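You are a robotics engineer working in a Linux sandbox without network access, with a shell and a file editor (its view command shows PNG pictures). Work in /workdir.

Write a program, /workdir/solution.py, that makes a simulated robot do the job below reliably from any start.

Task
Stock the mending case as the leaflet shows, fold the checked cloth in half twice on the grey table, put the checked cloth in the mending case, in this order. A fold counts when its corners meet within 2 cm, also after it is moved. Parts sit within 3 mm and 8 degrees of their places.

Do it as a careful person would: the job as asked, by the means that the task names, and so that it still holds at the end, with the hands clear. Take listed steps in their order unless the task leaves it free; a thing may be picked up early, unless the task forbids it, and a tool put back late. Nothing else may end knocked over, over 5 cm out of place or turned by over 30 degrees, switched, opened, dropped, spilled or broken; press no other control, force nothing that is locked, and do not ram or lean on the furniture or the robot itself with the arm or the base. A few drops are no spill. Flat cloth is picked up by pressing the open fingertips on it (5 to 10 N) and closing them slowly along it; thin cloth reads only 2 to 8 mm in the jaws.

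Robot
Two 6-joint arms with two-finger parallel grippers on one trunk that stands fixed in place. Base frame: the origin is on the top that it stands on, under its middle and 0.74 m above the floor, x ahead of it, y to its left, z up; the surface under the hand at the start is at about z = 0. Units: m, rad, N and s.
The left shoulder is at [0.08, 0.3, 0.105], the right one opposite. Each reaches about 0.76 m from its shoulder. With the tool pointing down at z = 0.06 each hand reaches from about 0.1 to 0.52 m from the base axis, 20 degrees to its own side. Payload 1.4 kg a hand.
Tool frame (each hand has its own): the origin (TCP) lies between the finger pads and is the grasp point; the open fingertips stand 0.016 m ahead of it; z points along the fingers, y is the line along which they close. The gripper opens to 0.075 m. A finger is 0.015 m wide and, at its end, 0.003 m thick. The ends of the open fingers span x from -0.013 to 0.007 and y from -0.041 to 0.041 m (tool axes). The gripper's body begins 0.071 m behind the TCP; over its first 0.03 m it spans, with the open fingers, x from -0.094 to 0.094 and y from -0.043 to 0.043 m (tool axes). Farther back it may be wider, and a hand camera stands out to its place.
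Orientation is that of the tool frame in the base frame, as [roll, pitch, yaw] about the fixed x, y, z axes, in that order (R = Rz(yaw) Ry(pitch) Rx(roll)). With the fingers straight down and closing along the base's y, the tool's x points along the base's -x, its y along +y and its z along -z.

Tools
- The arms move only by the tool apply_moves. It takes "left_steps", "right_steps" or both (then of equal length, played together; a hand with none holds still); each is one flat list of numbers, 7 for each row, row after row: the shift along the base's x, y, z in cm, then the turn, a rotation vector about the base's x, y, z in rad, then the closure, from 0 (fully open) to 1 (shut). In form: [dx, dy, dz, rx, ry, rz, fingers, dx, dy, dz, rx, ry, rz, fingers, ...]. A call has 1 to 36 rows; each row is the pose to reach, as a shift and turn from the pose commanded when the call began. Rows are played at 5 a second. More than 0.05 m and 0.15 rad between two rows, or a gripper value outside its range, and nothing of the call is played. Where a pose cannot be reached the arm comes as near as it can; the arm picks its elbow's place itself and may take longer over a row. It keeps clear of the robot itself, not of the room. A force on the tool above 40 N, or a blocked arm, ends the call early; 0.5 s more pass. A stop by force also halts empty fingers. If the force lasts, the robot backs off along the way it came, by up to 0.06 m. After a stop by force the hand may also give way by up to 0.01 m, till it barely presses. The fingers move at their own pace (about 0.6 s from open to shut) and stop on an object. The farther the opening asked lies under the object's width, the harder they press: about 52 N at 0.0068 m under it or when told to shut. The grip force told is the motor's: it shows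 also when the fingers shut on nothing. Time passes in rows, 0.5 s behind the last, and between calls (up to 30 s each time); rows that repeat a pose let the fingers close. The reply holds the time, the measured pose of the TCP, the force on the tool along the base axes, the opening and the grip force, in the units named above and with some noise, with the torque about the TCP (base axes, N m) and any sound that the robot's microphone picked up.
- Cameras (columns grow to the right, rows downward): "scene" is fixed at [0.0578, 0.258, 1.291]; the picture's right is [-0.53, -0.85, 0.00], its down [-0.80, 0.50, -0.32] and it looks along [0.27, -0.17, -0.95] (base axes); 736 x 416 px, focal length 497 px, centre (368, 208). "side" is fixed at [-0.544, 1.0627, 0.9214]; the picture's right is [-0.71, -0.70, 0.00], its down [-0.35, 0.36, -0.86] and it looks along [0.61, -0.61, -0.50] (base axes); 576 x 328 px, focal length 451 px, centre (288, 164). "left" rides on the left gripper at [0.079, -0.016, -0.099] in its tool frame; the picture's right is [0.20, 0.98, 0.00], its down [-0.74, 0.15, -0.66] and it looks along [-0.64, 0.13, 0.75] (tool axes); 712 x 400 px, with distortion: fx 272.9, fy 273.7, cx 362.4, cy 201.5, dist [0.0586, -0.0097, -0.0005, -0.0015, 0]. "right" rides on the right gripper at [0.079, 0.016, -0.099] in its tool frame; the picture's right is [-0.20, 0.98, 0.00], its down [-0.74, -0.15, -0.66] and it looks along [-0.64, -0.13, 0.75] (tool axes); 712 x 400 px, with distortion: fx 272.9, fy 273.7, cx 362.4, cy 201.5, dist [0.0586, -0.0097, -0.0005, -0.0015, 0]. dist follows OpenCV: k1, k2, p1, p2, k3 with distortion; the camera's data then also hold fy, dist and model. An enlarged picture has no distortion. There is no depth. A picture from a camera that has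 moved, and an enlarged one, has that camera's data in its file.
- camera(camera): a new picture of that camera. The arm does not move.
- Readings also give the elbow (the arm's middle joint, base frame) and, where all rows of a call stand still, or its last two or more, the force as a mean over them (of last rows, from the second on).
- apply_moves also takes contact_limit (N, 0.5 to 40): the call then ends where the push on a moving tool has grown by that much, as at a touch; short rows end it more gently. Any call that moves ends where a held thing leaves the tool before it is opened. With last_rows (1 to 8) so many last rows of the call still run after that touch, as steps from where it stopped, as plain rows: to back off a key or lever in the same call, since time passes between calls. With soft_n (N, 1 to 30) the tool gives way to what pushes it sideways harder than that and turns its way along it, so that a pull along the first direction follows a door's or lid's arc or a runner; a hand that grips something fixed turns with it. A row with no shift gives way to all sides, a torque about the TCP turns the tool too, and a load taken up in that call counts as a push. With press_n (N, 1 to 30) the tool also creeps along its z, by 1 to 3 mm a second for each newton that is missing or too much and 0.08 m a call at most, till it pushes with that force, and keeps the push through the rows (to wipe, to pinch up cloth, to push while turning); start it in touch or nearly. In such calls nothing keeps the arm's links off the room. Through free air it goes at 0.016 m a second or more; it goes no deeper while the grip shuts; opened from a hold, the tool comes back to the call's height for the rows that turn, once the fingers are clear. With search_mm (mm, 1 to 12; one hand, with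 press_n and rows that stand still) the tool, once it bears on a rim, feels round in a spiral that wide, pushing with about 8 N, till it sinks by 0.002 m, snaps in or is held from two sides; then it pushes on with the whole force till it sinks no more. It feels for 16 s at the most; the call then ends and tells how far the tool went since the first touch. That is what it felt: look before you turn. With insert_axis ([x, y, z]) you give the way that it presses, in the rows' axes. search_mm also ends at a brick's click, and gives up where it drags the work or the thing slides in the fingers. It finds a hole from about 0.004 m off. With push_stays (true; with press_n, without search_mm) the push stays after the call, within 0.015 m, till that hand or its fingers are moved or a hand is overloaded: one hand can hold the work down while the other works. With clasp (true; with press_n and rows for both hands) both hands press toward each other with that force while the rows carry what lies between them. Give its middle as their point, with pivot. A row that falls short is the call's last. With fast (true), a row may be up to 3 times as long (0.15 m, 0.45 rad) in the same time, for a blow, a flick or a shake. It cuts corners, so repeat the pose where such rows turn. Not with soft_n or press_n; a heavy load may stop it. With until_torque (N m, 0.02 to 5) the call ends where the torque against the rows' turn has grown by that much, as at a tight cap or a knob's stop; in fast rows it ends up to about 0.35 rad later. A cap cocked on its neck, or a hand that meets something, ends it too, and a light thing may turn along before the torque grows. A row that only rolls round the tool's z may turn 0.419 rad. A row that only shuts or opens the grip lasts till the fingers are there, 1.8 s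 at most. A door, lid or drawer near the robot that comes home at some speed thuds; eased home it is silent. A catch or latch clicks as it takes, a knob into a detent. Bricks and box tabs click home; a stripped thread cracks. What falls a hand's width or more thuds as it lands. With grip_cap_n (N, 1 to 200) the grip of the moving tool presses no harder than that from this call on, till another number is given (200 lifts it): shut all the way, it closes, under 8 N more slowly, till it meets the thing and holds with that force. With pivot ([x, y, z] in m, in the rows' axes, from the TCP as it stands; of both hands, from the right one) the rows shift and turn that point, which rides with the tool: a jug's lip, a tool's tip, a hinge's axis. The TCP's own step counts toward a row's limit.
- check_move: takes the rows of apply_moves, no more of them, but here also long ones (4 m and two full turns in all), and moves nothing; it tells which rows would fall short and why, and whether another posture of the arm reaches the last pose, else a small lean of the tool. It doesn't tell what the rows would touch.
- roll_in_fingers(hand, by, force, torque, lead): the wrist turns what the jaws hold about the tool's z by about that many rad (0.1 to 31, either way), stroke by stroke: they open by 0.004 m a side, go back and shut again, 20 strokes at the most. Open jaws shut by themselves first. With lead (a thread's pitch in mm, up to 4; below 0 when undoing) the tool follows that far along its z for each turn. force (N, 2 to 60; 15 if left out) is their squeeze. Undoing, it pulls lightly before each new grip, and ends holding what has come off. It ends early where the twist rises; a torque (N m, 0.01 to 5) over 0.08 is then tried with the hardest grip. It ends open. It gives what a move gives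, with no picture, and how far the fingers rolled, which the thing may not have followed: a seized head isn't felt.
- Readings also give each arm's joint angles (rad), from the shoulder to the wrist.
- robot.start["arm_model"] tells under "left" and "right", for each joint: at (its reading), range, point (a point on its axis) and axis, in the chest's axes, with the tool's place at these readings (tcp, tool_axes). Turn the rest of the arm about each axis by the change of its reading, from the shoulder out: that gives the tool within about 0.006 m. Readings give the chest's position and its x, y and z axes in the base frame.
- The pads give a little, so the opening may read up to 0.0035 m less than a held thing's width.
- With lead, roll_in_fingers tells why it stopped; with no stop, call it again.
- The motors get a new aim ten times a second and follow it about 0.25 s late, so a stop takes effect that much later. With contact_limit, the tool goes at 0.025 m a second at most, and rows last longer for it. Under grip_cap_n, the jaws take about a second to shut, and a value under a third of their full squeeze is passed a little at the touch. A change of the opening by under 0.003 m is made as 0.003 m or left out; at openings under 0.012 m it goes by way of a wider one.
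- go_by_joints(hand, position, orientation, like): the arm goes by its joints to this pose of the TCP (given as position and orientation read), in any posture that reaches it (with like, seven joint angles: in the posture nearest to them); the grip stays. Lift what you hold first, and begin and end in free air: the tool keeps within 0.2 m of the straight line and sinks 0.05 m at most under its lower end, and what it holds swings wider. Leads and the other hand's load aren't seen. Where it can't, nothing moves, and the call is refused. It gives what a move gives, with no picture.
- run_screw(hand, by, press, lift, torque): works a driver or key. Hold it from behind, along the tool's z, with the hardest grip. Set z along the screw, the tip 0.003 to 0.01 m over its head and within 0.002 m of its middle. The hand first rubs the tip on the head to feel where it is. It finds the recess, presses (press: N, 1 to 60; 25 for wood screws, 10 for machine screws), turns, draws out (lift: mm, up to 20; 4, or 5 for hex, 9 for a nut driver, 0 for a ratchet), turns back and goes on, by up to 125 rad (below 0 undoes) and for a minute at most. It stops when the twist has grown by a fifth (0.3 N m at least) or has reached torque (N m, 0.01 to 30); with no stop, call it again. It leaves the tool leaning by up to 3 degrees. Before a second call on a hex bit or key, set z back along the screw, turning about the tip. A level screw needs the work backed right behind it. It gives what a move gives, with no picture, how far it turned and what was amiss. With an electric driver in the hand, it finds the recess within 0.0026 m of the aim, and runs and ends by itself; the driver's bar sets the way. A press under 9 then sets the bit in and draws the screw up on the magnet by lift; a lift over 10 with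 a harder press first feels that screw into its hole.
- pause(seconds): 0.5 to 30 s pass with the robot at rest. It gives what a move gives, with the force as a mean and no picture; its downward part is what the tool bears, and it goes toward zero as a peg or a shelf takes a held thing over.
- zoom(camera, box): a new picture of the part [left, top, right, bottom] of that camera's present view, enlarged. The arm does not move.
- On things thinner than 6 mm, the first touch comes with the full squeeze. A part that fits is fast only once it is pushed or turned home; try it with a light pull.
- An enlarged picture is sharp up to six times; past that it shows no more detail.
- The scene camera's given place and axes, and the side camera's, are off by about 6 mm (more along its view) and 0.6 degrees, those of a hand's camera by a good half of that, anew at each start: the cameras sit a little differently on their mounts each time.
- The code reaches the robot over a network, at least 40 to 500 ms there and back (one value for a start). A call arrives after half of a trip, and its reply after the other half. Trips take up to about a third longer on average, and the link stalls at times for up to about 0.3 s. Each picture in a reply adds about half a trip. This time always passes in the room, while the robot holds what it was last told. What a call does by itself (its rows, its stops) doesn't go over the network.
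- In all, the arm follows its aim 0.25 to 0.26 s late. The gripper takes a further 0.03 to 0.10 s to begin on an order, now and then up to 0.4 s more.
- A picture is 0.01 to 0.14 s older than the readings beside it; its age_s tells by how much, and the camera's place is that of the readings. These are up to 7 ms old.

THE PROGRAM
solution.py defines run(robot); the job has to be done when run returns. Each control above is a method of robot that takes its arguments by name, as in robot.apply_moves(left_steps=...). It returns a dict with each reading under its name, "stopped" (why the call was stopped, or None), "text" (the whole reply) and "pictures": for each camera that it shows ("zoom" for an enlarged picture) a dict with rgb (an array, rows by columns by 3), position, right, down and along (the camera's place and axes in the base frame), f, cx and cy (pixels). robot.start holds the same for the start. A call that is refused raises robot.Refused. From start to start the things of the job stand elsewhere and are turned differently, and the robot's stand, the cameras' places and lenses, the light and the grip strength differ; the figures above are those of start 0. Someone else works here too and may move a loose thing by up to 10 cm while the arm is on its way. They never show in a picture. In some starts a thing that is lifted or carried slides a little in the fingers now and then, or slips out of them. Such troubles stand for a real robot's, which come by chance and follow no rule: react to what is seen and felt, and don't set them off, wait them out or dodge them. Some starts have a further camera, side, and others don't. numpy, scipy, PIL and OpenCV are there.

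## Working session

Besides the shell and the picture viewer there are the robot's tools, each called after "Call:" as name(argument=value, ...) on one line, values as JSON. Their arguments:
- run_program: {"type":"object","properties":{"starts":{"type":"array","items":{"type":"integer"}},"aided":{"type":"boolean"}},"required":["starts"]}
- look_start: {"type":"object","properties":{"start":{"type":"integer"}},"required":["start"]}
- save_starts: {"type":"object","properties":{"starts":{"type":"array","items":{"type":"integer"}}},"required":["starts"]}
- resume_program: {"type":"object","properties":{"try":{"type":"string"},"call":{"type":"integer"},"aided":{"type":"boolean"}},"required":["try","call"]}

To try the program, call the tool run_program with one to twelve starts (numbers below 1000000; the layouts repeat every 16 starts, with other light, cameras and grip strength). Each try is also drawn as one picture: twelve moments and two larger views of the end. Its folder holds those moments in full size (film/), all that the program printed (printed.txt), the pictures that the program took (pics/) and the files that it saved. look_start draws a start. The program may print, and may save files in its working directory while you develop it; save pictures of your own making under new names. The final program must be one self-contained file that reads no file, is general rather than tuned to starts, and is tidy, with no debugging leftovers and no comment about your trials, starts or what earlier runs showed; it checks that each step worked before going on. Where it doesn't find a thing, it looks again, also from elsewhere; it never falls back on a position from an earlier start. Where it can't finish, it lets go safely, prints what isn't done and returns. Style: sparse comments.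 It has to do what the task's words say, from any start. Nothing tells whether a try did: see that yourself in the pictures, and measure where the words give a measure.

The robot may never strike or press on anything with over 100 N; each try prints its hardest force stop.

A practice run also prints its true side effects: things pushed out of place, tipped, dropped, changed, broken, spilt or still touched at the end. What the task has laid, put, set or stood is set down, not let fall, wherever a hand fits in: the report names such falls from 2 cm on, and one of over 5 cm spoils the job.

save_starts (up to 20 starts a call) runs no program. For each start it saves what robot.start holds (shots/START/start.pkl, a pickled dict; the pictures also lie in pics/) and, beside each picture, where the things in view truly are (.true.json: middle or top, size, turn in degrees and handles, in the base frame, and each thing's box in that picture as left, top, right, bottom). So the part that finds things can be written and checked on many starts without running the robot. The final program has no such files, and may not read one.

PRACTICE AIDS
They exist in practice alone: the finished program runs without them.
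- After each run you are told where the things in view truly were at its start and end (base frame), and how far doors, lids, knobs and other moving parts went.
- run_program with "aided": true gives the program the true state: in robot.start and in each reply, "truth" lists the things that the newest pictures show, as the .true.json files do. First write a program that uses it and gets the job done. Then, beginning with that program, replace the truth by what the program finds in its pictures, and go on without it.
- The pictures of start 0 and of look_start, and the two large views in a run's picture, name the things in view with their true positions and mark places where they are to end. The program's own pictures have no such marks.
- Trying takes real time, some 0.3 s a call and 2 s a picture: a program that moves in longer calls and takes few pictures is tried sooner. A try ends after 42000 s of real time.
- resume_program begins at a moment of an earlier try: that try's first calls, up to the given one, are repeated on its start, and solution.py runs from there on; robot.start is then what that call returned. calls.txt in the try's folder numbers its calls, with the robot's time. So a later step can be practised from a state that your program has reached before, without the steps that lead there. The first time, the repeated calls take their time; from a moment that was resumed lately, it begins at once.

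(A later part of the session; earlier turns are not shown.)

```bash
cd /workdir && for s in 6 77; do echo == $s; sed -n '/STATE ready1/,/STATE fold1/p' runs/146_start$s/log.txt | grep -vE ' (view|move|TIGHT) ' | cut -d' ' -f3- | cut -c1-150; done; cat f8.py; sed -n 195,245p src/5_robot.py; sed -n 359,392p src/5_robot.py
```

```text
== 6
 STATE ready1
 corner l pinch 3:-0,-6,1
 corner r pinch 2:0,2,1
 now pressed 136,341,2 144,7,1 475,10,1 466,344,1 | 451,327,-1 462,27,1
 now shut 158,346,2 163,13,1 462,12,1 456,339,2 | 456,326,-1 461,26,1
 GAP 2.7 2.5
 now hanging 458,378,30 465,45,23 464,33,331 460,362,337 | 461,350,336 461,48,332
 now trailing 446,366,1 433,33,2 274,32,161 274,360,162 | 274,348,163 274,47,158
 corner l aim_at_other_end 0:-1,-4,1
 corner r aim_at_other_end 1:-1,2,2
 held l3:12,-2,13 r2:14,0,11 gaps 2.7 2.5
 now aimed 443,366,1 437,32,2 366,33,68 358,361,62 | 360,349,61 366,48,65
 corner l aim_at_other_end 0:-1,-3,1
 corner r aim_at_other_end 1:-1,3,2
 held l0:29,34,44 l3:12,-1,13 r2:14,0,10 gaps 2.7 2.5
 now aimed 444,366,1 437,32,2 392,28,46 407,357,35 | 408,344,34 393,44,44
 now down 447,366,1 435,33,2 403,27,11 424,355,10 | 424,344,9 404,43,9
 now wide 448,366,1 435,33,2 419,28,5 436,353,6 | 443,344,11 418,39,14
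 now open 448,366,1 435,33,2 419,28,5 436,353,6 | 444,345,35 419,40,46
 now flat 448,366,1 435,33,1 412,31,1 436,353,2 | 433,346,4 411,37,7
 cloth sheet [363. 193.] -0.06 [168. 358.] 0.90 | 03:-3,-14 z1,4 12:-20,-4 z1,1 | max 20 0.015 0.53
 STATE fold1
== 77
 STATE ready1
 corner l pinch 3:-1,-3,1
 corner r pinch 2:0,5,1
 now pressed 135,251,2 143,-83,1 474,-82,1 467,252,1 | 453,234,-1 461,-66,-1
 now shut 157,256,2 158,-78,1 460,-80,1 454,247,2 | 453,234,-1 461,-68,-1
 GAP 2.2 2.6
 now hanging 463,289,31 464,-44,27 465,-51,335 458,276,338 | 459,264,335 463,-39,333
 now trailing 439,291,1 440,-43,2 276,-53,161 276,277,167 | 276,264,164 275,-40,161
 corner l aim_at_other_end 0:0,-3,1
 corner r aim_at_other_end 1:-1,3,2
 held l3:11,-0,11 r2:12,2,13 gaps 1.9 2.6
 now aimed 435,291,1 441,-43,2 362,-52,65 362,276,65 | 362,264,62 363,-40,63
 corner l aim_at_other_end 0:0,-3,1
 corner r aim_at_other_end 1:-1,4,2
 held l0:29,32,47 l3:11,0,11 r2:12,1,12 gaps 1.9 2.6
 now aimed 436,291,1 441,-43,2 393,-48,41 404,280,39 | 403,268,36 394,-35,39
 now down 441,290,1 436,-44,2 406,-48,12 419,280,12 | 418,268,9 407,-35,11
 now wide 441,290,1 437,-44,1 428,-49,4 434,277,7 | 433,268,10 422,-38,12
 now open 441,290,1 437,-44,1 428,-49,4 434,277,7 | 434,268,35 424,-37,44
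 now flat 439,290,1 437,-44,1 438,-48,2 441,277,3 | 425,270,3 415,-39,5
 cloth sheet [364. 120.] -0.03 [170. 347.] 0.92 | 03:1,-13 z1,2 12:1,-4 z1,2 | max 13 0.015 0.53
 STATE fold1
import sys,os,re,numpy as np
vec=lambda ws:np.array([[float(x) for x in w.split(',')] for w in ws if w!='|'])
f=lambda v:','.join('%d'%x for x in v)
for r in sorted(os.listdir('runs')):
    if not re.match(sys.argv[1],r): continue
    N={};G=[]
    for l in open(f'runs/{r}/log.txt'):
        w=l.split()[2:]
        if w[:1]==['now']: N[w[1]]=vec(w[2:])
        if w[:1]==['GAP']: G.append('/'.join(w[1:]))
        if w[:1]==['cloth'] and '03:' in l: break
    print(r[:3],r[9:],*G,*[f"{k[:2]} L{f(N[k][3]-N[k][4])} R{f(N[k][2]-N[k][5])}" for k in('pressed','shut','down')],'|',*[f"{k[:2]} {f(N[k][3]-N[k][0])}/{f(N[k][2]-N[k][1])}" for k in('wide','open') if k in N],l.split('|')[1])
        rows = np.c_[100 * (place(aims) - place(self.aim)), turns, np.clip(1 - openings / OPEN, 0, 1)]
        return {f'{self.side}_steps': rows.ravel().tolist()}

    def follow(self, tools, openings=None, **options):
        return self.rig.play({self: (tools, openings)}, **options)

    def glide(self, end, step=.015, **options):
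        return self.follow(line(self.goal, end, step) + [end], **options)

    def withdraw(self, distance=.055):
        """Draw the hand back along its fingers, or lift it where that is out of reach."""
        end = backed(self.goal, distance)
        free = self.reaches(end, 0) and self.rig.allows({self: [end]})
        self.glide(end if free else self.raised(self.goal, distance), .01)

    def quiver(self, tools, strengths):
        """Follow the poses with a small shake of all joints, which cancels their friction."""
        shake = np.outer(strengths * (-1) ** np.arange(len(tools)), QUIVER)
        self.follow([*forward(self.root, backward(self.root, np.array(tools)) + shake), tools[-1], tools[-1]])

    def settle(self, end, step=.015):
        way = line(self.goal, end, step)
        self.quiver(way + [end] * 8, np.r_[np.zeros(len(way)), np.linspace(1.9, .5, 8)])

    def pressing(self, tool, force):
        """The pose to command so that the soft joints press the fingertips down with this force."""
        joints = backward(self.root, tool)
        levers = (tip(forward(self.root, joints + 1e-4 * np.eye(6))) - tip(tool))[:, 2] / 1e-4
        return forward(self.root, joints - force * levers / STIFFNESS)

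    def leaning(self, tools):
        """The poses, smoothly leant outward about the fingertips where they are out of reach."""
        leans, rows = np.arange(0, 1.2, .03), np.arange(len(tools))
        axes = np.cross(self.outward(tip(np.array(tools))), Z)
        needed = np.array([leans[self.reaches(swung(tool, np.outer(leans, axis)), .04).argmax()]
                           for tool, axis in zip(tools, axes)])
        needed = (needed - .05 * abs(rows[:, None] - rows)).max(1)
        return [swung(tool, lean * axis) for tool, lean, axis in zip(tools, needed, axes)]

    def set_opening(self, opening, rows=2, **options):
        start = min(self.gap, OPEN) if self.opening < self.gap - .002 else self.opening
        openings = np.r_[np.linspace(start, opening, rows + 1)[1:], opening, opening]
        return self.follow([self.goal] * len(openings), openings, **options)

    def retake_aim(self):
        """Command the present pose anew: pressing and stops leave the commanded one uncertain."""
        self.aim, self.halted = self.read_pose, False
        with suppress(Trouble):
            self.rig.call('go_by_joints', hand=self.side, position=self.read('position').tolist(),
                          orientation=self.read('orientation').tolist(), like=self.read('joint angles').tolist())

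    def play(self, plans, **options):
        """Play poses and openings, given for each arm that moves."""
        ways = {arm: np.array([arm.goal, *tools]) for arm, (tools, _) in plans.items()}
        splits = 1 + np.max([strides(way, .045, .14) for way in ways.values()], 0).astype(int)
        rows, count = {}, splits.sum()
        for arm, (_, openings) in plans.items():
            tools = [tool for ends in zip(ways[arm], ways[arm][1:], splits) for tool in line(*ends[:2], 1, PI, ends[2])]
            if np.isnan(backward(arm.root, np.array(tools))).any():
                raise Trouble(f'the {arm.side} arm is too short')
            dev_room(arm, tools)  #D
            rows[arm] = arm.aim_for(tools), np.repeat(np.broadcast_to(arm.opening if openings is None else openings, len(splits)), splits)
        for some in np.array_split(np.arange(count), -(-count // 24)):
            steps = {}
            for arm, (aims, openings) in rows.items():
                steps.update(arm.steps(aims[some], openings[some]))
            reply = self.call('apply_moves', **steps, **options)
            short, fault = 'out of reach' in reply['text'], None
            for arm, (aims, openings) in rows.items():
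                arm.aim, arm.opening = aims[some[-1]], openings[some[-1]]
                if reply['stopped'] or short and norm(place(arm.aim) - place(arm.read_pose)) > .015:
                    arm.aim, arm.halted = arm.read_pose, True
                    fault = reply['stopped'] or f'the {arm.side} arm fell short'
            if fault:
                raise Stopped(fault)

    def carry(self, ways, step=.012, opening=None):
        """Move the hands in step through their lists of poses."""
        rows = {arm: [arm.goal] for arm in ways}
        for stops in zip(*ways.values()):
            count = max(len(line(rows[arm][-1], stop, step, .07)) for arm, stop in zip(ways, stops))
            for arm, stop in zip(ways, stops):
                rows[arm] += line(rows[arm][-1], stop, 1, PI, count)
        self.play({arm: (arm.leaning(tools[1:] + tools[-1:]), opening) for arm, tools in rows.items()})
```

```bash
cd /workdir && cat > e.py <<'E'
from ed import *
sub('7_cloth.py',"np.add(self.INSETS, [-.003, .003])","np.add(self.INSETS, [-T['side'], T['side']])")
sub('7_cloth.py',"T = dict(lag=.011,","T = dict(side=.003, lag=.011,")
sub('7_cloth.py',"""    def tool(self, arm, onward, height, tilt=0., opening=0.):
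        return super().tool(arm, onward, height, tilt * (T['roll'] if arm is self.rig.right and tilt > 0 else 1), opening)

""","")
sub('7_cloth.py'," roll=1,","")
E
python3 e.py
cat > x/c23.py <<'E'

def trial(f, arm, force, depth, along, d, ang, step=.002):
    rig=f.rig; f.survey(); C=true_corners(rig); K=max(f.sheet.corners(), key=lambda e: place(e) @ (-X-Y)); R=K[:3,:3]
    def loc():
        rig.call('camera', camera='scene'); L=(true_corners(rig)-C[2])@R; return L
    L=(C-C[2])@R; off=L[[0,3]].mean(0)-L[[1,2]].mean(0); k=int(off[1]>off[0]); j=1-k
    u=np.cos(ang)*R[:,k]-np.sin(ang)*R[:,j]; pin_k=.003-.005*np.sin(ang)
    drag=f.room.grounded(C[2]+max(L[0,k]+depth,.022)*R[:,k]+(max(L[:,j])+along)*R[:,j]); gap=min((max(L[0,k]+depth,.022)-pin_k)/np.cos(ang),.072)
    corner=drag-u*(max(L[0,k]+depth,.022)-pin_k)/np.cos(ang)
    yaw=heading(np.cross(u,Z)); yaw+=PI*(np.cos(yaw-heading(arm.outward(corner)))<0)
    def tool(outer,inner,height,s=step):
        return arm.leaning([at_tip(corner+(outer+inner)/2*u+height*Z, rot(s/(inner-outer)*np.cross(u,Z))@hand_down(yaw))])[0]
    def do(rows): arm.follow([arm.pressing(tool(*r),sh*force) for *r,sh in rows],[i-o for o,i,*_ in rows])
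    ramp=[(.02,0),(.012,0),(.006,0),(.004,.4),(.004,.8),(.004,1)]
    arm.set_opening(gap); arm.travel(tool(0,gap,.045)); arm.settle(tool(0,gap,.028))
    do([(0,gap,*r) for r in ramp]); A=loc(); arm.look()
    do([(0,gap-x,.004,1) for x in np.linspace(0,d,6)[[1,2,3,4,5,5]]]); B=loc(); arm.look()
    do([(0,gap-d,*r) for r in ramp[::-1]]); arm.glide(tool(0,gap-d,.045)); E=loc(); arm.look()
    s=lambda v:','.join('%d'%round(x*1000) for x in v); rel=lambda P,i:(P[i]-P[[1,2]].mean(0))[[k,j,2]]
    dev('H',f'k{k} F{force} dp{depth*1000:.0f} al{along*1000:.0f} a{ang}', *[f'| {s(rel(L,i))} d{s((rel(B,i)-rel(A,i))[:2])} > {s(rel(E,i)-rel(L,i))}' for i in (0,3)], '| b',s((B-A)[2,[k,j]]), 'M%.0f'%(norm(E[:,None]-E).max()*1000))

def run(robot):
  try:
    n,rig=ready(robot); T.update(now=1); T.update(VAR.get(n,{})); dev('VAR',VAR.get(n)); virtual_parts(rig); f=Folder(rig)
    f.persist(f.fold_twice)
    for t in T['trials']:
        try: trial(f, rig.right, *t)
        except Trouble as e: dev('H', str(e)[:60]); f.recover()
  except Exception as e: dev('CRASH',repr(e),[(x.name,x.lineno) for x in traceback.extract_tb(e.__traceback__)])
E
cat > x/var.py <<'E'
_S=[0,2,6,9,13,29,45,61,77,93,109,125]
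_T=[(8,.036,.016,.016,.78),(4,.036,.016,.016,.78),(14,.036,.016,.016,.78),(8,.018,.016,.016,.78),(8,.045,.05,.016,.5),(8,.036,.016,.016,1.0)]
VAR={n:dict(side=(-.007,.012)[i>=8], half=(.17,.162)[i>=8], trials=[_T[(i+q*(1,5)[i>=6])%6] for q in range(3)]) for i,n in enumerate(_S)}
E
python3 bx.py x/var.py x/c23.py && cat mock.py | head -60
```

```text
2612 lines
"""mock.py starts...: dry-run the built solution.py's cloth main with ideal kinematics and vision"""
import sys,pickle,os,types,numpy as np
src=open('/workdir/solution.py').read()
for n in map(int,sys.argv[1:]):
    M=types.ModuleType('sol'); sys.modules['sol']=M; G=M.__dict__; exec(compile(src,'solution.py','exec'),G)
    start=pickle.load(open(f'/workdir/shots/{n}/start.pkl','rb')); os.makedirs('/tmp/mock',exist_ok=True); os.chdir('/tmp/mock')
    R=G['Rotation']; pose=G['pose']
    class Robot:
        class Refused(Exception): pass
        def __init__(s):
            s.start=start; s.r={k:v for k,v in start.items() if k!='pictures'}; s.r['text']=''; s.r['stopped']=None
        def apply_moves(s,**k):
            for h in ('left','right'):
                if h+'_steps' in k:
                    rows=np.array(k[h+'_steps']).reshape(-1,7); d=np.diff(np.vstack([np.zeros(7),rows]),axis=0)
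                    assert len(rows)<=36 and np.isfinite(rows).all()
                    if np.linalg.norm(d[:,:3],axis=1).max()>5 or np.linalg.norm(d[:,3:6],axis=1).max()>.15: raise s.Refused('row too long')
                    l=rows[-1]; s.r[h+'_position']=np.array(s.r[h+'_position'])+l[:3]/100
                    s.r[h+'_orientation']=(R.from_rotvec(l[3:6])*R.from_euler('xyz',s.r[h+'_orientation'])).as_euler('xyz'); s.r[h+'_finger_gap']=max(.075*(1-l[6]),.003)
            s.r['clock']+=len(rows)/5+.8; return dict(s.r)
        def check_move(s,**k): return dict(text='')
        def pause(s,**k): return dict(s.r)
        def camera(s,**k): return dict(s.r)
        def go_by_joints(s,**k): return dict(s.r)
    G['Arm'].look=lambda s,p=None:None; G['Rig'].look=lambda s,p=None:None
    G['find_corner']=lambda v,g,*a,**k:g; G['dev_now']=lambda *a:None; G['save_state']=lambda *a:None; G['true_corners']=lambda r:None
    def fs(views,room,d):
        f=sys._getframe(1).f_locals['self']
        return f.sheet or G['Sheet'](pose(G['apply'](room.case,[.1,.36,0]),G['rot'](.2*G['Z'])),[.34,.34],.93)
    G['find_sheet']=fs; G['fit_checks']=lambda v,c,s,r:(1,c[:3,3],c[:3,:2].T); G['margin']=lambda *a:np.random.rand()*.025; G['cloth_evidence']=lambda v,p:np.ones(len(p))
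    for f in ('left_behind',): G[f]=lambda *a:False
    G['run'](Robot()); print('==',n); os.system("grep -v '^[0-9]* [0-9]*s    ' log.txt | grep -E 'TIGHT|CRASH|slide|END|TROUBLE' | cut -c1-210")
```

```bash
cd /workdir && python3 - <<'E'
s=open('mock.py').read()
s=s.replace("    def fs(views","""    def tc(r):
        fr=sys._getframe(1)
        if fr.f_code.co_name not in('trial','loc'): return None
        while 'f' not in fr.f_locals: fr=fr.f_back
        return fr.f_locals['f'].sheet.frame[:3,3]+[-.083,-.083,0]+np.random.rand(4,3)*.01
    G['true_corners']=tc
    def fs(views""")
open('mock.py','w').write(s)
E
python3 -u mock.py 0 2 2>&1 | tail; grep ' H ' /tmp/mock/log.txt
```

```text
== 0
16 27s  slide [0.3    0.1698 0.    ] -0.2 left right [0.33 0.34 0.29 0.29] [0.33 0.1  0.25 0.06] expect sheet [307. 174.] 0.02 [340. 340.] 0.93
67 151s  slide [0.285  0.1348 0.    ] -1.5708 left right [0.32 0.3  0.4  0.13] [0.32 0.06 0.16 0.13] expect sheet [288. 135.] -1.50 [166. 333.] 1.00
== 2
16 26s  slide [0.3    0.0378 0.    ] -0.2 left right [0.29 0.11 0.29 0.16] [ 0.29 -0.13  0.25 -0.07] expect sheet [302.  31.] 0.03 [340. 340.] 0.93
66 148s  slide [0.285  0.0028 0.    ] -1.5708 left right [0.32 0.17 0.4  0.  ] [ 0.32 -0.07  0.16  0.  ] expect sheet [288.   3.] -1.50 [166. 333.] 1.00
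127 284s  H k1 F4 dp36 al16 a0.78 | 1,-3,1 d9,3 > -3,3,0 | 3,6,5 d3,-8 > 2,-10,-12 | b -7,0 M12
142 309s  H k0 F14 dp36 al16 a0.78 | 7,-4,-3 d5,-2 > -6,7,5 | 6,0,5 d5,-8 > -1,-2,-3 | b 1,8 M8
155 330s  H k0 F8 dp18 al16 a0.78 | -4,-8,-6 d0,-3 > 9,7,1 | 3,1,-3 d3,-3 > -5,-3,5 | b 3,-3 M10
```

Call:
run_program(starts=[0,2,6,9,13,29,45,61,77,93,109,125], aided=true)

```text
start 0: the program ran to its end; ended at 426 s after 215 calls; force stops 0; side effects: none; picture: runs/147_start0/film.png
truly, at the start (base frame, m): cotton spool middle [0.608, -0.289, 0.017], turned -85.0 degrees; cotton spool middle [0.57, -0.341, 0.017], turned -99.0 degrees; cotton spool middle [0.171, -0.197, 0.017], turned 55.0 degrees; cotton spool middle [0.337, -0.315, 0.017], turned 88.0 degrees; cotton spool middle [0.617, -0.213, 0.017], turned -111.0 degrees; pin pot middle [0.293, -0.381, 0.013], turned 149.0 degrees; thimble middle [0.333, -0.47, 0.011], turned -112.0 degrees; needle tube middle [0.398, -0.299, 0.031], turned 33.0 degrees; tape measure middle [0.475, -0.467, 0.008], turned -158.0 degrees; checked cloth middle [0.386, 0.232, 0.001], its own corners [[0.227, 0.417, 0.002], [0.205, 0.084, 0.001], [0.536, 0.055, 0.001], [0.559, 0.388, 0.001]], 100% lying open; grey table top [0.348, 0.08, 0.0], turned -90.0 degrees; mending case top [0.441, -0.142, 0.005], turned -90.0 degrees; mending case middle [0.398, -0.142, 0.017], turned -90.0 degrees; mending kit leaflet middle [0.647, 0.203, 0.143], turned -90.0 degrees
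truly, at the end (base frame, m): cotton spool middle [0.608, -0.289, 0.017], turned -85.0 degrees; cotton spool middle [0.57, -0.341, 0.017], turned -99.0 degrees; cotton spool middle [0.171, -0.197, 0.017], turned 55.0 degrees; cotton spool middle [0.337, -0.315, 0.017], turned 88.0 degrees; cotton spool middle [0.617, -0.213, 0.017], turned -111.0 degrees; pin pot middle [0.293, -0.381, 0.013], turned 149.0 degrees; needle tube middle [0.398, -0.299, 0.031], turned 33.0 degrees; tape measure middle [0.475, -0.467, 0.008], turned -158.0 degrees; checked cloth middle [0.335, 0.153, 0.005], its own corners [[0.261, 0.064, 0.01], [0.261, 0.077, 0.001], [0.253, 0.08, 0.001], [0.252, 0.07, 0.008]], 28% lying open; grey table top [0.348, 0.08, 0.0], turned -90.0 degrees; mending case top [0.441, -0.142, 0.005], turned -90.0 degrees; mending case middle [0.398, -0.142, 0.017], turned -90.0 degrees; mending kit leaflet middle [0.647, 0.203, 0.143], turned -90.0 degrees

start 2: the program ran to its end; ended at 294 s after 304 calls; force stops 0; side effects: none; picture: runs/147_start2/film.png
truly, at the start (base frame, m): cotton spool middle [0.306, -0.59, 0.017], turned 42.0 degrees; cotton spool middle [0.118, -0.582, 0.017], turned -128.0 degrees; cotton spool middle [0.396, -0.587, 0.017], turned -150.0 degrees; cotton spool middle [-0.015, -0.398, 0.017], turned 23.0 degrees; cotton spool middle [0.114, -0.524, 0.017], turned 66.0 degrees; pin pot middle [0.403, -0.642, 0.013], turned 72.0 degrees; thimble middle [0.24, -0.616, 0.011], turned 137.0 degrees; needle tube middle [0.537, -0.478, 0.031], turned -17.0 degrees; tape measure middle [0.127, -0.659, 0.008], turned 171.0 degrees; checked cloth middle [0.277, -0.04, 0.001], its own corners [[0.059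, 0.07, 0.002], [0.166, -0.246, 0.001], [0.483, -0.146, 0.001], [0.377, 0.17, 0.001]], 100% lying open; grey table top [0.298, -0.17, 0.0], turned -90.0 degrees; mending case top [0.391, -0.392, 0.005], turned -90.0 degrees; mending case middle [0.348, -0.392, 0.017], turned -90.0 degrees; mending kit leaflet middle [0.613, -0.023, 0.143], turned -88.0 degrees
truly, at the end (base frame, m): cotton spool middle [0.306, -0.59, 0.017], turned 42.0 degrees; cotton spool middle [0.118, -0.582, 0.017], turned -128.0 degrees; cotton spool middle [0.396, -0.587, 0.017], turned -150.0 degrees; cotton spool middle [-0.015, -0.398, 0.017], turned 23.0 degrees; cotton spool middle [0.114, -0.524, 0.017], turned 66.0 degrees; pin pot middle [0.403, -0.642, 0.013], turned 72.0 degrees; thimble middle [0.24, -0.616, 0.011], turned 137.0 degrees; needle tube middle [0.537, -0.478, 0.031], turned -17.0 degrees; tape measure middle [0.127, -0.659, 0.008], turned 171.0 degrees; checked cloth middle [0.343, 0.008, 0.004], its own corners [[0.289, -0.09, 0.008], [0.273, -0.075, 0.001], [0.266, -0.072, 0.001], [0.272, -0.085, 0.007]], 29% lying open; grey table top [0.298, -0.17, 0.0], turned -90.0 degrees; mending case top [0.391, -0.392, 0.005], turned -90.0 degrees; mending case middle [0.348, -0.392, 0.017], turned -90.0 degrees

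start 6: the program ran to its end; ended at 432 s after 296 calls; force stops 0; side effects: none; picture: runs/147_start6/film.png
truly, at the start (base frame, m): cotton spool middle [0.381, -0.362, 0.017], turned -148.0 degrees; cotton spool middle [0.199, -0.219, 0.017], turned 176.0 degrees; cotton spool middle [0.358, -0.48, 0.017], turned -150.0 degrees; cotton spool middle [0.137, -0.377, 0.017], turned 28.0 degrees; cotton spool middle [0.444, -0.449, 0.017], turned 179.0 degrees; pin pot middle [0.237, -0.303, 0.013], turned 19.0 degrees; thimble middle [0.129, -0.243, 0.011], turned -41.0 degrees; needle tube middle [0.496, -0.3, 0.031], turned -67.0 degrees; tape measure middle [0.555, -0.318, 0.008], turned -37.0 degrees; checked cloth middle [0.4, 0.235, 0.001], its own corners [[0.222, 0.401, 0.002], [0.237, 0.067, 0.001], [0.569, 0.076, 0.001], [0.554, 0.409, 0.001]], 100% lying open; grey table top [0.348, 0.08, 0.0], turned -90.0 degrees; mending case top [0.441, -0.142, 0.005], turned -90.0 degrees; mending case middle [0.398, -0.142, 0.017], turned -90.0 degrees; mending kit leaflet middle [0.666, 0.253, 0.143], turned -89.0 degrees
truly, at the end (base frame, m): cotton spool middle [0.381, -0.362, 0.017], turned -148.0 degrees; cotton spool middle [0.199, -0.219, 0.017], turned 176.0 degrees; cotton spool middle [0.358, -0.48, 0.017], turned -150.0 degrees; cotton spool middle [0.137, -0.377, 0.017], turned 28.0 degrees; pin pot middle [0.237, -0.303, 0.013], turned 19.0 degrees; thimble middle [0.129, -0.243, 0.011], turned -41.0 degrees; needle tube middle [0.496, -0.3, 0.031], turned -67.0 degrees; tape measure middle [0.555, -0.318, 0.008], turned -37.0 degrees; checked cloth middle [0.346, 0.161, 0.005], its own corners [[0.289, 0.06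, 0.006], [0.29, 0.074, 0.001], [0.283, 0.078, 0.001], [0.283, 0.058, 0.003]], 28% lying open; grey table top [0.348, 0.08, 0.0], turned -90.0 degrees; mending case top [0.441, -0.142, 0.005], turned -90.0 degrees; mending case middle [0.398, -0.142, 0.017], turned -90.0 degrees

start 9: the program ran to its end; ended at 392 s after 228 calls; force stops 0; side effects: none; picture: runs/147_start9/film.png
truly, at the start (base frame, m): cotton spool middle [0.367, -0.557, 0.017], turned -92.0 degrees; cotton spool middle [0.422, -0.606, 0.017], turned 103.0 degrees; cotton spool middle [0.454, -0.67, 0.017], turned 170.0 degrees; cotton spool middle [0.14, -0.508, 0.017], turned 2.0 degrees; cotton spool middle [0.188, -0.489, 0.017], turned 12.0 degrees; pin pot middle [0.661, -0.443, 0.013], turned 84.0 degrees; thimble middle [0.395, -0.515, 0.011], turned 91.0 degrees; needle tube middle [0.45, -0.559, 0.031], turned -173.0 degrees; tape measure middle [0.298, -0.525, 0.008], turned -175.0 degrees; checked cloth middle [0.336, 0.042, 0.001], its own corners [[0.105, 0.118, 0.002], [0.256, -0.179, 0.001], [0.555, -0.034, 0.001], [0.404, 0.264, 0.001]], 100% lying open; grey table top [0.348, -0.12, 0.0], turned -90.0 degrees; mending case top [0.441, -0.342, 0.005], turned -90.0 degrees; mending kit leaflet middle [0.66, 0.069, 0.143], turned -92.0 degrees; mending case middle [0.398, -0.342, 0.017], turned -90.0 degrees
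truly, at the end (base frame, m): cotton spool middle [0.367, -0.557, 0.017], turned -92.0 degrees; cotton spool middle [0.422, -0.606, 0.017], turned 103.0 degrees; cotton spool middle [0.454, -0.67, 0.017], turned 170.0 degrees; cotton spool middle [0.14, -0.508, 0.017], turned 2.0 degrees; cotton spool middle [0.188, -0.489, 0.017], turned 12.0 degrees; pin pot middle [0.661, -0.443, 0.013], turned 84.0 degrees; thimble middle [0.395, -0.515, 0.011], turned 91.0 degrees; needle tube middle [0.45, -0.559, 0.031], turned -173.0 degrees; tape measure middle [0.298, -0.525, 0.008], turned -175.0 degrees; checked cloth middle [0.337, 0.03, 0.005], its own corners [[0.251, -0.046, 0.01], [0.258, -0.04, 0.001], [0.247, -0.036, 0.001], [0.259, -0.051, 0.011]], 28% lying open; grey table top [0.348, -0.12, 0.0], turned -90.0 degrees; mending case top [0.441, -0.342, 0.005], turned -90.0 degrees; mending kit leaflet middle [0.66, 0.069, 0.143], turned -92.0 degrees; mending case middle [0.398, -0.342, 0.017], turned -90.0 degrees

start 13: the program ran to its end; ended at 309 s after 193 calls; force stops 0; side effects: none; picture: runs/147_start13/film.png
truly, at the start (base frame, m): cotton spool middle [0.056, -0.473, 0.017], turned -27.0 degrees; cotton spool middle [0.288, -0.62, 0.017], turned 107.0 degrees; cotton spool middle [0.468, -0.498, 0.017], turned 150.0 degrees; cotton spool middle [0.14, -0.47, 0.017], turned 128.0 degrees; cotton spool middle [0.198, -0.545, 0.017], turned -156.0 degrees; pin pot middle [0.396, -0.567, 0.013], turned 113.0 degrees; thimble middle [0.585, -0.343, 0.011], turned 150.0 degrees; needle tube middle [0.487, -0.581, 0.031], turned -117.0 degrees; tape measure middle [0.256, -0.475, 0.008], turned 70.0 degrees; checked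 cloth middle [0.334, 0.066, 0.001], its own corners [[0.168, 0.244, 0.002], [0.159, -0.089, 0.001], [0.491, -0.105, 0.001], [0.5, 0.229, 0.001]], 100% lying open; grey table top [0.298, -0.07, 0.0], turned -90.0 degrees; mending case top [0.391, -0.292, 0.005], turned -90.0 degrees; mending kit leaflet middle [0.613, 0.055, 0.143], turned -87.0 degrees
truly, at the end (base frame, m): cotton spool middle [0.056, -0.473, 0.017], turned -27.0 degrees; cotton spool middle [0.288, -0.62, 0.017], turned 107.0 degrees; cotton spool middle [0.468, -0.498, 0.017], turned 150.0 degrees; cotton spool middle [0.198, -0.545, 0.017], turned -156.0 degrees; pin pot middle [0.396, -0.567, 0.013], turned 113.0 degrees; thimble middle [0.585, -0.343, 0.011], turned 150.0 degrees; needle tube middle [0.487, -0.581, 0.031], turned -117.0 degrees; tape measure middle [0.256, -0.475, 0.008], turned 70.0 degrees; checked cloth middle [0.347, 0.081, 0.005], its own corners [[0.29, -0.01, 0.009], [0.277, -0.003, 0.001], [0.271, -0.002, 0.001], [0.283, -0.016, 0.009]], 29% lying open; grey table top [0.298, -0.07, 0.0], turned -90.0 degrees; mending case top [0.391, -0.292, 0.005], turned -90.0 degrees; mending case middle [0.348, -0.292, 0.017], turned -90.0 degrees; mending kit leaflet middle [0.613, 0.055, 0.143], turned -87.0 degrees

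start 29: the program ran to its end; ended at 296 s after 189 calls; force stops 0; side effects: none; picture: runs/147_start29/film.png
truly, at the start (base frame, m): cotton spool middle [0.056, -0.473, 0.017], turned -27.0 degrees; cotton spool middle [0.288, -0.62, 0.017], turned 107.0 degrees; cotton spool middle [0.468, -0.498, 0.017], turned 150.0 degrees; cotton spool middle [0.14, -0.47, 0.017], turned 128.0 degrees; cotton spool middle [0.198, -0.545, 0.017], turned -156.0 degrees; pin pot middle [0.396, -0.567, 0.013], turned 113.0 degrees; thimble middle [0.585, -0.343, 0.011], turned 150.0 degrees; needle tube middle [0.487, -0.581, 0.031], turned -117.0 degrees; tape measure middle [0.256, -0.475, 0.008], turned 70.0 degrees; checked cloth middle [0.334, 0.066, 0.001], its own corners [[0.168, 0.244, 0.002], [0.159, -0.089, 0.001], [0.491, -0.105, 0.001], [0.5, 0.229, 0.001]], 100% lying open; grey table top [0.298, -0.07, 0.0], turned -90.0 degrees; mending case top [0.391, -0.292, 0.005], turned -90.0 degrees; mending kit leaflet middle [0.613, 0.055, 0.143], turned -87.0 degrees
truly, at the end (base frame, m): cotton spool middle [0.056, -0.473, 0.017], turned -27.0 degrees; cotton spool middle [0.288, -0.62, 0.017], turned 107.0 degrees; cotton spool middle [0.468, -0.498, 0.017], turned 150.0 degrees; cotton spool middle [0.14, -0.47, 0.017], turned 128.0 degrees; cotton spool middle [0.198, -0.545, 0.017], turned -156.0 degrees; pin pot middle [0.396, -0.567, 0.013], turned 113.0 degrees; thimble middle [0.585, -0.343, 0.011], turned 150.0 degrees; needle tube middle [0.487, -0.581, 0.031], turned -117.0 degrees; tape measure middle [0.256, -0.475, 0.008], turned 70.0 degrees; checked cloth middle [0.334, 0.071, 0.005], its own corners [[0.274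, -0.021, 0.011], [0.267, -0.012, 0.001], [0.26, -0.011, 0.002], [0.266, -0.024, 0.011]], 28% lying open; grey table top [0.298, -0.07, 0.0], turned -90.0 degrees; mending case top [0.391, -0.292, 0.005], turned -90.0 degrees; mending case middle [0.348, -0.292, 0.017], turned -90.0 degrees; mending kit leaflet middle [0.613, 0.055, 0.143], turned -87.0 degrees

start 45: the program ran to its end; ended at 353 s after 232 calls; force stops 0; side effects: none; picture: runs/147_start45/film.png
truly, at the start (base frame, m): cotton spool middle [0.056, -0.473, 0.017], turned -27.0 degrees; cotton spool middle [0.288, -0.62, 0.017], turned 107.0 degrees; cotton spool middle [0.468, -0.498, 0.017], turned 150.0 degrees; cotton spool middle [0.14, -0.47, 0.017], turned 128.0 degrees; cotton spool middle [0.198, -0.545, 0.017], turned -156.0 degrees; pin pot middle [0.396, -0.567, 0.013], turned 113.0 degrees; thimble middle [0.585, -0.343, 0.011], turned 150.0 degrees; needle tube middle [0.487, -0.581, 0.031], turned -117.0 degrees; tape measure middle [0.256, -0.475, 0.008], turned 70.0 degrees; checked cloth middle [0.334, 0.066, 0.001], its own corners [[0.168, 0.244, 0.002], [0.159, -0.089, 0.001], [0.491, -0.105, 0.001], [0.5, 0.229, 0.001]], 100% lying open; grey table top [0.298, -0.07, 0.0], turned -90.0 degrees; mending case top [0.391, -0.292, 0.005], turned -90.0 degrees; mending kit leaflet middle [0.613, 0.055, 0.143], turned -87.0 degrees
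truly, at the end (base frame, m): cotton spool middle [0.056, -0.473, 0.017], turned -27.0 degrees; cotton spool middle [0.288, -0.62, 0.017], turned 107.0 degrees; cotton spool middle [0.468, -0.498, 0.017], turned 150.0 degrees; cotton spool middle [0.14, -0.47, 0.017], turned 128.0 degrees; cotton spool middle [0.198, -0.545, 0.017], turned -156.0 degrees; pin pot middle [0.396, -0.567, 0.013], turned 113.0 degrees; thimble middle [0.585, -0.343, 0.011], turned 150.0 degrees; needle tube middle [0.487, -0.581, 0.031], turned -117.0 degrees; tape measure middle [0.256, -0.475, 0.008], turned 70.0 degrees; checked cloth middle [0.335, 0.08, 0.005], its own corners [[0.251, 0.008, 0.014], [0.248, 0.019, 0.001], [0.24, 0.023, 0.001], [0.246, 0.005, 0.009]], 28% lying open; grey table top [0.298, -0.07, 0.0], turned -90.0 degrees; mending case top [0.391, -0.292, 0.005], turned -90.0 degrees; mending kit leaflet middle [0.613, 0.055, 0.143], turned -87.0 degrees; mending case middle [0.348, -0.292, 0.017], turned -90.0 degrees

start 61: the program ran to its end; ended at 354 s after 231 calls; force stops 0; side effects: none; picture: runs/147_start61/film.png
truly, at the start (base frame, m): cotton spool middle [0.056, -0.473, 0.017], turned -27.0 degrees; cotton spool middle [0.288, -0.62, 0.017], turned 107.0 degrees; cotton spool middle [0.468, -0.498, 0.017], turned 150.0 degrees; cotton spool middle [0.14, -0.47, 0.017], turned 128.0 degrees; cotton spool middle [0.198, -0.545, 0.017], turned -156.0 degrees; pin pot middle [0.396, -0.567, 0.013], turned 113.0 degrees; thimble middle [0.585, -0.343, 0.011], turned 150.0 degrees; needle tube middle [0.487, -0.581, 0.031], turned -117.0 degrees; tape measure middle [0.256, -0.475, 0.008], turned 70.0 degrees;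 checked cloth middle [0.334, 0.066, 0.001], its own corners [[0.168, 0.244, 0.002], [0.159, -0.089, 0.001], [0.491, -0.105, 0.001], [0.5, 0.229, 0.001]], 100% lying open; grey table top [0.298, -0.07, 0.0], turned -90.0 degrees; mending case top [0.391, -0.292, 0.005], turned -90.0 degrees; mending kit leaflet middle [0.613, 0.055, 0.143], turned -87.0 degrees
truly, at the end (base frame, m): cotton spool middle [0.056, -0.473, 0.017], turned -27.0 degrees; cotton spool middle [0.288, -0.62, 0.017], turned 107.0 degrees; cotton spool middle [0.468, -0.498, 0.017], turned 150.0 degrees; cotton spool middle [0.14, -0.47, 0.017], turned 128.0 degrees; cotton spool middle [0.198, -0.545, 0.017], turned -156.0 degrees; pin pot middle [0.396, -0.567, 0.013], turned 113.0 degrees; thimble middle [0.585, -0.343, 0.011], turned 150.0 degrees; needle tube middle [0.487, -0.581, 0.031], turned -117.0 degrees; tape measure middle [0.256, -0.475, 0.008], turned 70.0 degrees; checked cloth middle [0.342, 0.081, 0.005], its own corners [[0.268, -0.001, 0.009], [0.258, 0.012, 0.001], [0.252, 0.016, 0.001], [0.254, 0.005, 0.009]], 27% lying open; grey table top [0.298, -0.07, 0.0], turned -90.0 degrees; mending case top [0.391, -0.292, 0.005], turned -90.0 degrees; mending kit leaflet middle [0.613, 0.055, 0.143], turned -87.0 degrees; mending case middle [0.348, -0.292, 0.017], turned -90.0 degrees

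start 77: the program ran to its end; ended at 333 s after 230 calls; force stops 0; side effects: none; picture: runs/147_start77/film.png
truly, at the start (base frame, m): cotton spool middle [0.056, -0.473, 0.017], turned -27.0 degrees; cotton spool middle [0.288, -0.62, 0.017], turned 107.0 degrees; cotton spool middle [0.468, -0.498, 0.017], turned 150.0 degrees; cotton spool middle [0.14, -0.47, 0.017], turned 128.0 degrees; cotton spool middle [0.198, -0.545, 0.017], turned -156.0 degrees; pin pot middle [0.396, -0.567, 0.013], turned 113.0 degrees; thimble middle [0.585, -0.343, 0.011], turned 150.0 degrees; needle tube middle [0.487, -0.581, 0.031], turned -117.0 degrees; tape measure middle [0.256, -0.475, 0.008], turned 70.0 degrees; checked cloth middle [0.334, 0.066, 0.001], its own corners [[0.168, 0.244, 0.002], [0.159, -0.089, 0.001], [0.491, -0.105, 0.001], [0.5, 0.229, 0.001]], 100% lying open; grey table top [0.298, -0.07, 0.0], turned -90.0 degrees; mending case top [0.391, -0.292, 0.005], turned -90.0 degrees; mending kit leaflet middle [0.613, 0.055, 0.143], turned -87.0 degrees
truly, at the end (base frame, m): cotton spool middle [0.056, -0.473, 0.017], turned -27.0 degrees; cotton spool middle [0.288, -0.62, 0.017], turned 107.0 degrees; cotton spool middle [0.468, -0.498, 0.017], turned 150.0 degrees; cotton spool middle [0.14, -0.47, 0.017], turned 128.0 degrees; cotton spool middle [0.198, -0.545, 0.017], turned -156.0 degrees; pin pot middle [0.396, -0.567, 0.013], turned 113.0 degrees; thimble middle [0.585, -0.343, 0.011], turned 150.0 degrees; needle tube middle [0.487, -0.581, 0.031], turned -117.0 degrees; tape measure middle [0.256, -0.475, 0.008], turned 70.0 degrees; checked cloth middle [0.336, 0.06, 0.005], its own corners [[0.309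, -0.032, 0.01], [0.299, -0.044, 0.001], [0.284, -0.053, 0.001], [0.285, -0.033, 0.016]], 29% lying open; grey table top [0.298, -0.07, 0.0], turned -90.0 degrees; mending case top [0.391, -0.292, 0.005], turned -90.0 degrees; mending kit leaflet middle [0.613, 0.055, 0.143], turned -87.0 degrees; mending case middle [0.348, -0.292, 0.017], turned -90.0 degrees

start 93: the program ran to its end; ended at 307 s after 273 calls; force stops 0; side effects: none; picture: runs/147_start93/film.png
truly, at the start (base frame, m): cotton spool middle [0.056, -0.473, 0.017], turned -27.0 degrees; cotton spool middle [0.288, -0.62, 0.017], turned 107.0 degrees; cotton spool middle [0.468, -0.498, 0.017], turned 150.0 degrees; cotton spool middle [0.14, -0.47, 0.017], turned 128.0 degrees; cotton spool middle [0.198, -0.545, 0.017], turned -156.0 degrees; pin pot middle [0.396, -0.567, 0.013], turned 113.0 degrees; thimble middle [0.585, -0.343, 0.011], turned 150.0 degrees; needle tube middle [0.487, -0.581, 0.031], turned -117.0 degrees; tape measure middle [0.256, -0.475, 0.008], turned 70.0 degrees; checked cloth middle [0.334, 0.066, 0.001], its own corners [[0.168, 0.244, 0.002], [0.159, -0.089, 0.001], [0.491, -0.105, 0.001], [0.5, 0.229, 0.001]], 100% lying open; grey table top [0.298, -0.07, 0.0], turned -90.0 degrees; mending case top [0.391, -0.292, 0.005], turned -90.0 degrees; mending kit leaflet middle [0.613, 0.055, 0.143], turned -87.0 degrees
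truly, at the end (base frame, m): cotton spool middle [0.056, -0.473, 0.017], turned -27.0 degrees; cotton spool middle [0.288, -0.62, 0.017], turned 107.0 degrees; cotton spool middle [0.468, -0.498, 0.017], turned 150.0 degrees; cotton spool middle [0.14, -0.47, 0.017], turned 128.0 degrees; cotton spool middle [0.198, -0.545, 0.017], turned -156.0 degrees; pin pot middle [0.396, -0.567, 0.013], turned 113.0 degrees; thimble middle [0.585, -0.343, 0.011], turned 150.0 degrees; needle tube middle [0.487, -0.581, 0.031], turned -117.0 degrees; tape measure middle [0.256, -0.475, 0.008], turned 70.0 degrees; checked cloth middle [0.344, 0.081, 0.005], its own corners [[0.273, 0.001, 0.013], [0.276, -0.008, 0.001], [0.271, -0.01, 0.002], [0.265, 0.001, 0.01]], 28% lying open; grey table top [0.298, -0.07, 0.0], turned -90.0 degrees; mending case top [0.391, -0.292, 0.005], turned -90.0 degrees; mending case middle [0.348, -0.292, 0.017], turned -90.0 degrees; mending kit leaflet middle [0.613, 0.055, 0.143], turned -87.0 degrees

start 109: the program ran to its end; ended at 331 s after 227 calls; force stops 0; side effects: none; picture: runs/147_start109/film.png
truly, at the start (base frame, m): cotton spool middle [0.056, -0.473, 0.017], turned -27.0 degrees; cotton spool middle [0.288, -0.62, 0.017], turned 107.0 degrees; cotton spool middle [0.468, -0.498, 0.017], turned 150.0 degrees; cotton spool middle [0.14, -0.47, 0.017], turned 128.0 degrees; cotton spool middle [0.198, -0.545, 0.017], turned -156.0 degrees; pin pot middle [0.396, -0.567, 0.013], turned 113.0 degrees; thimble middle [0.585, -0.343, 0.011], turned 150.0 degrees; needle tube middle [0.487, -0.581, 0.031], turned -117.0 degrees; tape measure middle [0.256, -0.475, 0.008], turned 70.0 degrees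; checked cloth middle [0.334, 0.066, 0.001], its own corners [[0.168, 0.244, 0.002], [0.159, -0.089, 0.001], [0.491, -0.105, 0.001], [0.5, 0.229, 0.001]], 100% lying open; grey table top [0.298, -0.07, 0.0], turned -90.0 degrees; mending case top [0.391, -0.292, 0.005], turned -90.0 degrees; mending kit leaflet middle [0.613, 0.055, 0.143], turned -87.0 degrees
truly, at the end (base frame, m): cotton spool middle [0.056, -0.473, 0.017], turned -27.0 degrees; cotton spool middle [0.288, -0.62, 0.017], turned 107.0 degrees; cotton spool middle [0.468, -0.498, 0.017], turned 150.0 degrees; cotton spool middle [0.14, -0.47, 0.017], turned 128.0 degrees; cotton spool middle [0.198, -0.545, 0.017], turned -156.0 degrees; pin pot middle [0.396, -0.567, 0.013], turned 113.0 degrees; thimble middle [0.585, -0.343, 0.011], turned 150.0 degrees; needle tube middle [0.487, -0.581, 0.031], turned -117.0 degrees; tape measure middle [0.256, -0.475, 0.008], turned 70.0 degrees; checked cloth middle [0.331, 0.068, 0.005], its own corners [[0.257, -0.016, 0.011], [0.261, -0.017, 0.001], [0.254, -0.017, 0.002], [0.248, -0.007, 0.007]], 26% lying open; grey table top [0.298, -0.07, 0.0], turned -90.0 degrees; mending case top [0.391, -0.292, 0.005], turned -90.0 degrees; mending case middle [0.348, -0.292, 0.017], turned -90.0 degrees; mending kit leaflet middle [0.613, 0.055, 0.143], turned -87.0 degrees

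start 125: the program ran to its end; ended at 329 s after 234 calls; force stops 0; side effects: none; picture: runs/147_start125/film.png
truly, at the start (base frame, m): cotton spool middle [0.056, -0.473, 0.017], turned -27.0 degrees; cotton spool middle [0.288, -0.62, 0.017], turned 107.0 degrees; cotton spool middle [0.468, -0.498, 0.017], turned 150.0 degrees; cotton spool middle [0.14, -0.47, 0.017], turned 128.0 degrees; cotton spool middle [0.198, -0.545, 0.017], turned -156.0 degrees; pin pot middle [0.396, -0.567, 0.013], turned 113.0 degrees; thimble middle [0.585, -0.343, 0.011], turned 150.0 degrees; needle tube middle [0.487, -0.581, 0.031], turned -117.0 degrees; tape measure middle [0.256, -0.475, 0.008], turned 70.0 degrees; checked cloth middle [0.334, 0.066, 0.001], its own corners [[0.168, 0.244, 0.002], [0.159, -0.089, 0.001], [0.491, -0.105, 0.001], [0.5, 0.229, 0.001]], 100% lying open; grey table top [0.298, -0.07, 0.0], turned -90.0 degrees; mending case top [0.391, -0.292, 0.005], turned -90.0 degrees; mending kit leaflet middle [0.613, 0.055, 0.143], turned -87.0 degrees; mending case middle [0.348, -0.292, 0.017], turned -90.0 degrees
truly, at the end (base frame, m): cotton spool middle [0.056, -0.473, 0.017], turned -27.0 degrees; cotton spool middle [0.288, -0.62, 0.017], turned 107.0 degrees; cotton spool middle [0.468, -0.498, 0.017], turned 150.0 degrees; cotton spool middle [0.14, -0.47, 0.017], turned 128.0 degrees; cotton spool middle [0.198, -0.545, 0.017], turned -156.0 degrees; pin pot middle [0.396, -0.567, 0.013], turned 113.0 degrees; thimble middle [0.585, -0.343, 0.011], turned 150.0 degrees; needle tube middle [0.487, -0.581, 0.031], turned -117.0 degrees; tape measure middle [0.256, -0.475, 0.008], turned 70.0 degrees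; checked cloth middle [0.329, 0.087, 0.006], its own corners [[0.304, -0.011, 0.013], [0.293, -0.019, 0.001], [0.287, -0.022, 0.003], [0.287, -0.013, 0.013]], 28% lying open; grey table top [0.298, -0.07, 0.0], turned -90.0 degrees; mending case top [0.391, -0.292, 0.005], turned -90.0 degrees; mending kit leaflet middle [0.613, 0.055, 0.143], turned -87.0 degrees; mending case middle [0.348, -0.292, 0.017], turned -90.0 degrees
```

```bash
cd /workdir; for r in runs/147*; do echo "== ${r#runs/147_}"; grep -E ' (H|CRASH|TROUBLE) ' $r/log.txt | cut -d' ' -f5- | cut -c1-150; done
```

```text
== start0
the right arm has no free way
the right arm has no free way
the right arm has no free way
== start109
k1 F8 dp45 al50 a0.5 | 9,-5,10 d-5,3 > -6,3,0 | 13,-9,8 d0,0 > 0,-1,-1 | b -6,4 M19
k1 F8 dp18 al16 a0.78 | 3,-1,10 d0,1 > 0,1,0 | 12,-9,7 d-2,1 > -1,0,0 | b -4,4 M18
k1 F14 dp36 al16 a0.78 | 3,0,10 d0,0 > -2,0,0 | 11,-9,7 d0,0 > -1,0,-1 | b -2,2 M17
== start125
k1 F8 dp36 al16 a1.0 | 7,15,10 d0,-1 > -1,1,0 | 11,-1,10 d0,0 > 0,0,1 | b -6,7 M22
k1 F8 dp45 al50 a0.5 | 5,16,10 d-3,3 > -5,2,1 | 12,-1,11 d-4,2 > -4,2,0 | b -6,4 M24
k0 F8 dp18 al16 a0.78 | 19,0,11 d0,-1 > -2,2,0 | 1,8,11 d0,0 > 0,0,0 | b -6,6 M23
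== start13
the right arm has no free way
the right arm has no free way
the right arm has no free way
== start2
the right arm has no free way
the right arm has no free way
the right arm has no free way
== start29
the right arm has no free way
the right arm has no free way
the right arm has no free way
== start45
k0 F8 dp36 al16 a0.78 | 12,-12,15 d-1,-2 > -1,-2,-2 | 5,-16,7 d-1,0 > -1,0,0 | b -6,10 M26
k0 F8 dp36 al16 a1.0 | 11,-14,13 d-3,1 > -4,3,-1 | 4,-16,7 d-2,1 > 0,0,1 | b -6,9 M21
k0 F8 dp45 al50 a0.5 | 8,-11,12 d0,-1 > 1,-1,1 | 5,-16,8 d-2,0 > 0,0,0 | b -8,6 M23
== start6
the right arm has no free way
the right arm has no free way
the right arm has no free way
== start61
k0 F4 dp36 al16 a0.78 | 18,-19,7 d-4,1 > -4,2,0 | 0,-11,6 d0,1 > -1,1,1 | b -5,6 M26
k0 F8 dp36 al16 a0.78 | 15,-16,7 d0,-2 > -1,0,1 | -1,-11,7 d-2,0 > 0,0,1 | b -7,10 M26
k0 F8 dp36 al16 a1.0 | 14,-16,8 d-2,0 > -1,1,0 | -1,-10,8 d-1,0 > 0,1,0 | b -6,9 M25
== start77
k1 F14 dp36 al16 a0.78 | 14,18,9 d2,-1 > -1,0,0 | 17,-2,16 d0,-1 > 0,0,0 | b -9,8 M32
k1 F4 dp36 al16 a0.78 | 12,18,9 d0,0 > -2,2,0 | 17,-1,16 d0,-1 > 0,0,0 | b -8,7 M33
k1 F8 dp36 al16 a0.78 | 9,21,9 d1,-1 > 0,1,0 | 16,0,16 d-1,-2 > 0,0,-1 | b -10,11 M34
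== start9
k0 F8 dp18 al16 a0.78 | 0,-9,10 d-1,1 > -1,1,-1 | 7,-10,11 d-1,1 > 0,-1,-1 | b -4,5 M20
k0 F8 dp45 al50 a0.5 | -2,-7,9 d-1,0 > 0,-1,0 | 6,-12,10 d0,0 > 0,-1,0 | b -5,2 M21
k0 F8 dp36 al16 a1.0 | -1,-8,9 d0,1 > 0,0,0 | 7,-12,10 d-1,1 > 0,-1,0 | b -3,5 M22
== start93
the right arm has no free way
the right arm has no free way
the right arm has no free way
```

```bash
cd /workdir
cat > t71.py <<'E'
from devlib import *
rows=[]
for d,sel in [a.split(':') for a in sys.argv[2:]]:
    V=runviews(d); tcase=truecase(int(d.split('start')[1])%16)
    cor=lambda m:apply(m['case']@inverse(tcase),[c for c in m['truth'] if 'own_corners' in c][0]['own_corners'])
    I=[i for i,m in enumerate(V) if m['camera']!='scene' and m['who'][-1]==sys.argv[1]]
    ims=[]
    for i in [I[int(k,36)] for k in sel]:
        m=V[i]; v=load(m); C=cor(m); uv=v.project(C); c=v.project(tip(m['tool'])*[1,1,0]); s=v.scale(C[0])*.11; W=330
        M=np.array([[W/s,0,W/2-c[0]*W/s],[0,W/s,130-c[1]*W/s]]); im=cv2.warpAffine(bgr(v),M,(W,230),flags=cv2.INTER_CUBIC); im=cv2.convertScaleAbs(im,alpha=1.2)
        for k,col in ((0,(0,0,255)),(3,(0,255,255)),(2,(0,255,0))): dots(im,M@np.r_[uv[k],1],col,2)
        ims.append(im)
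    rows.append(np.hstack(ims))
cv2.imwrite('v/a.png',np.vstack(rows))
E
python3 t71.py trial 147_start61:01346 147_start45:01346 147_start77:01346
```

```text
(no output)
```

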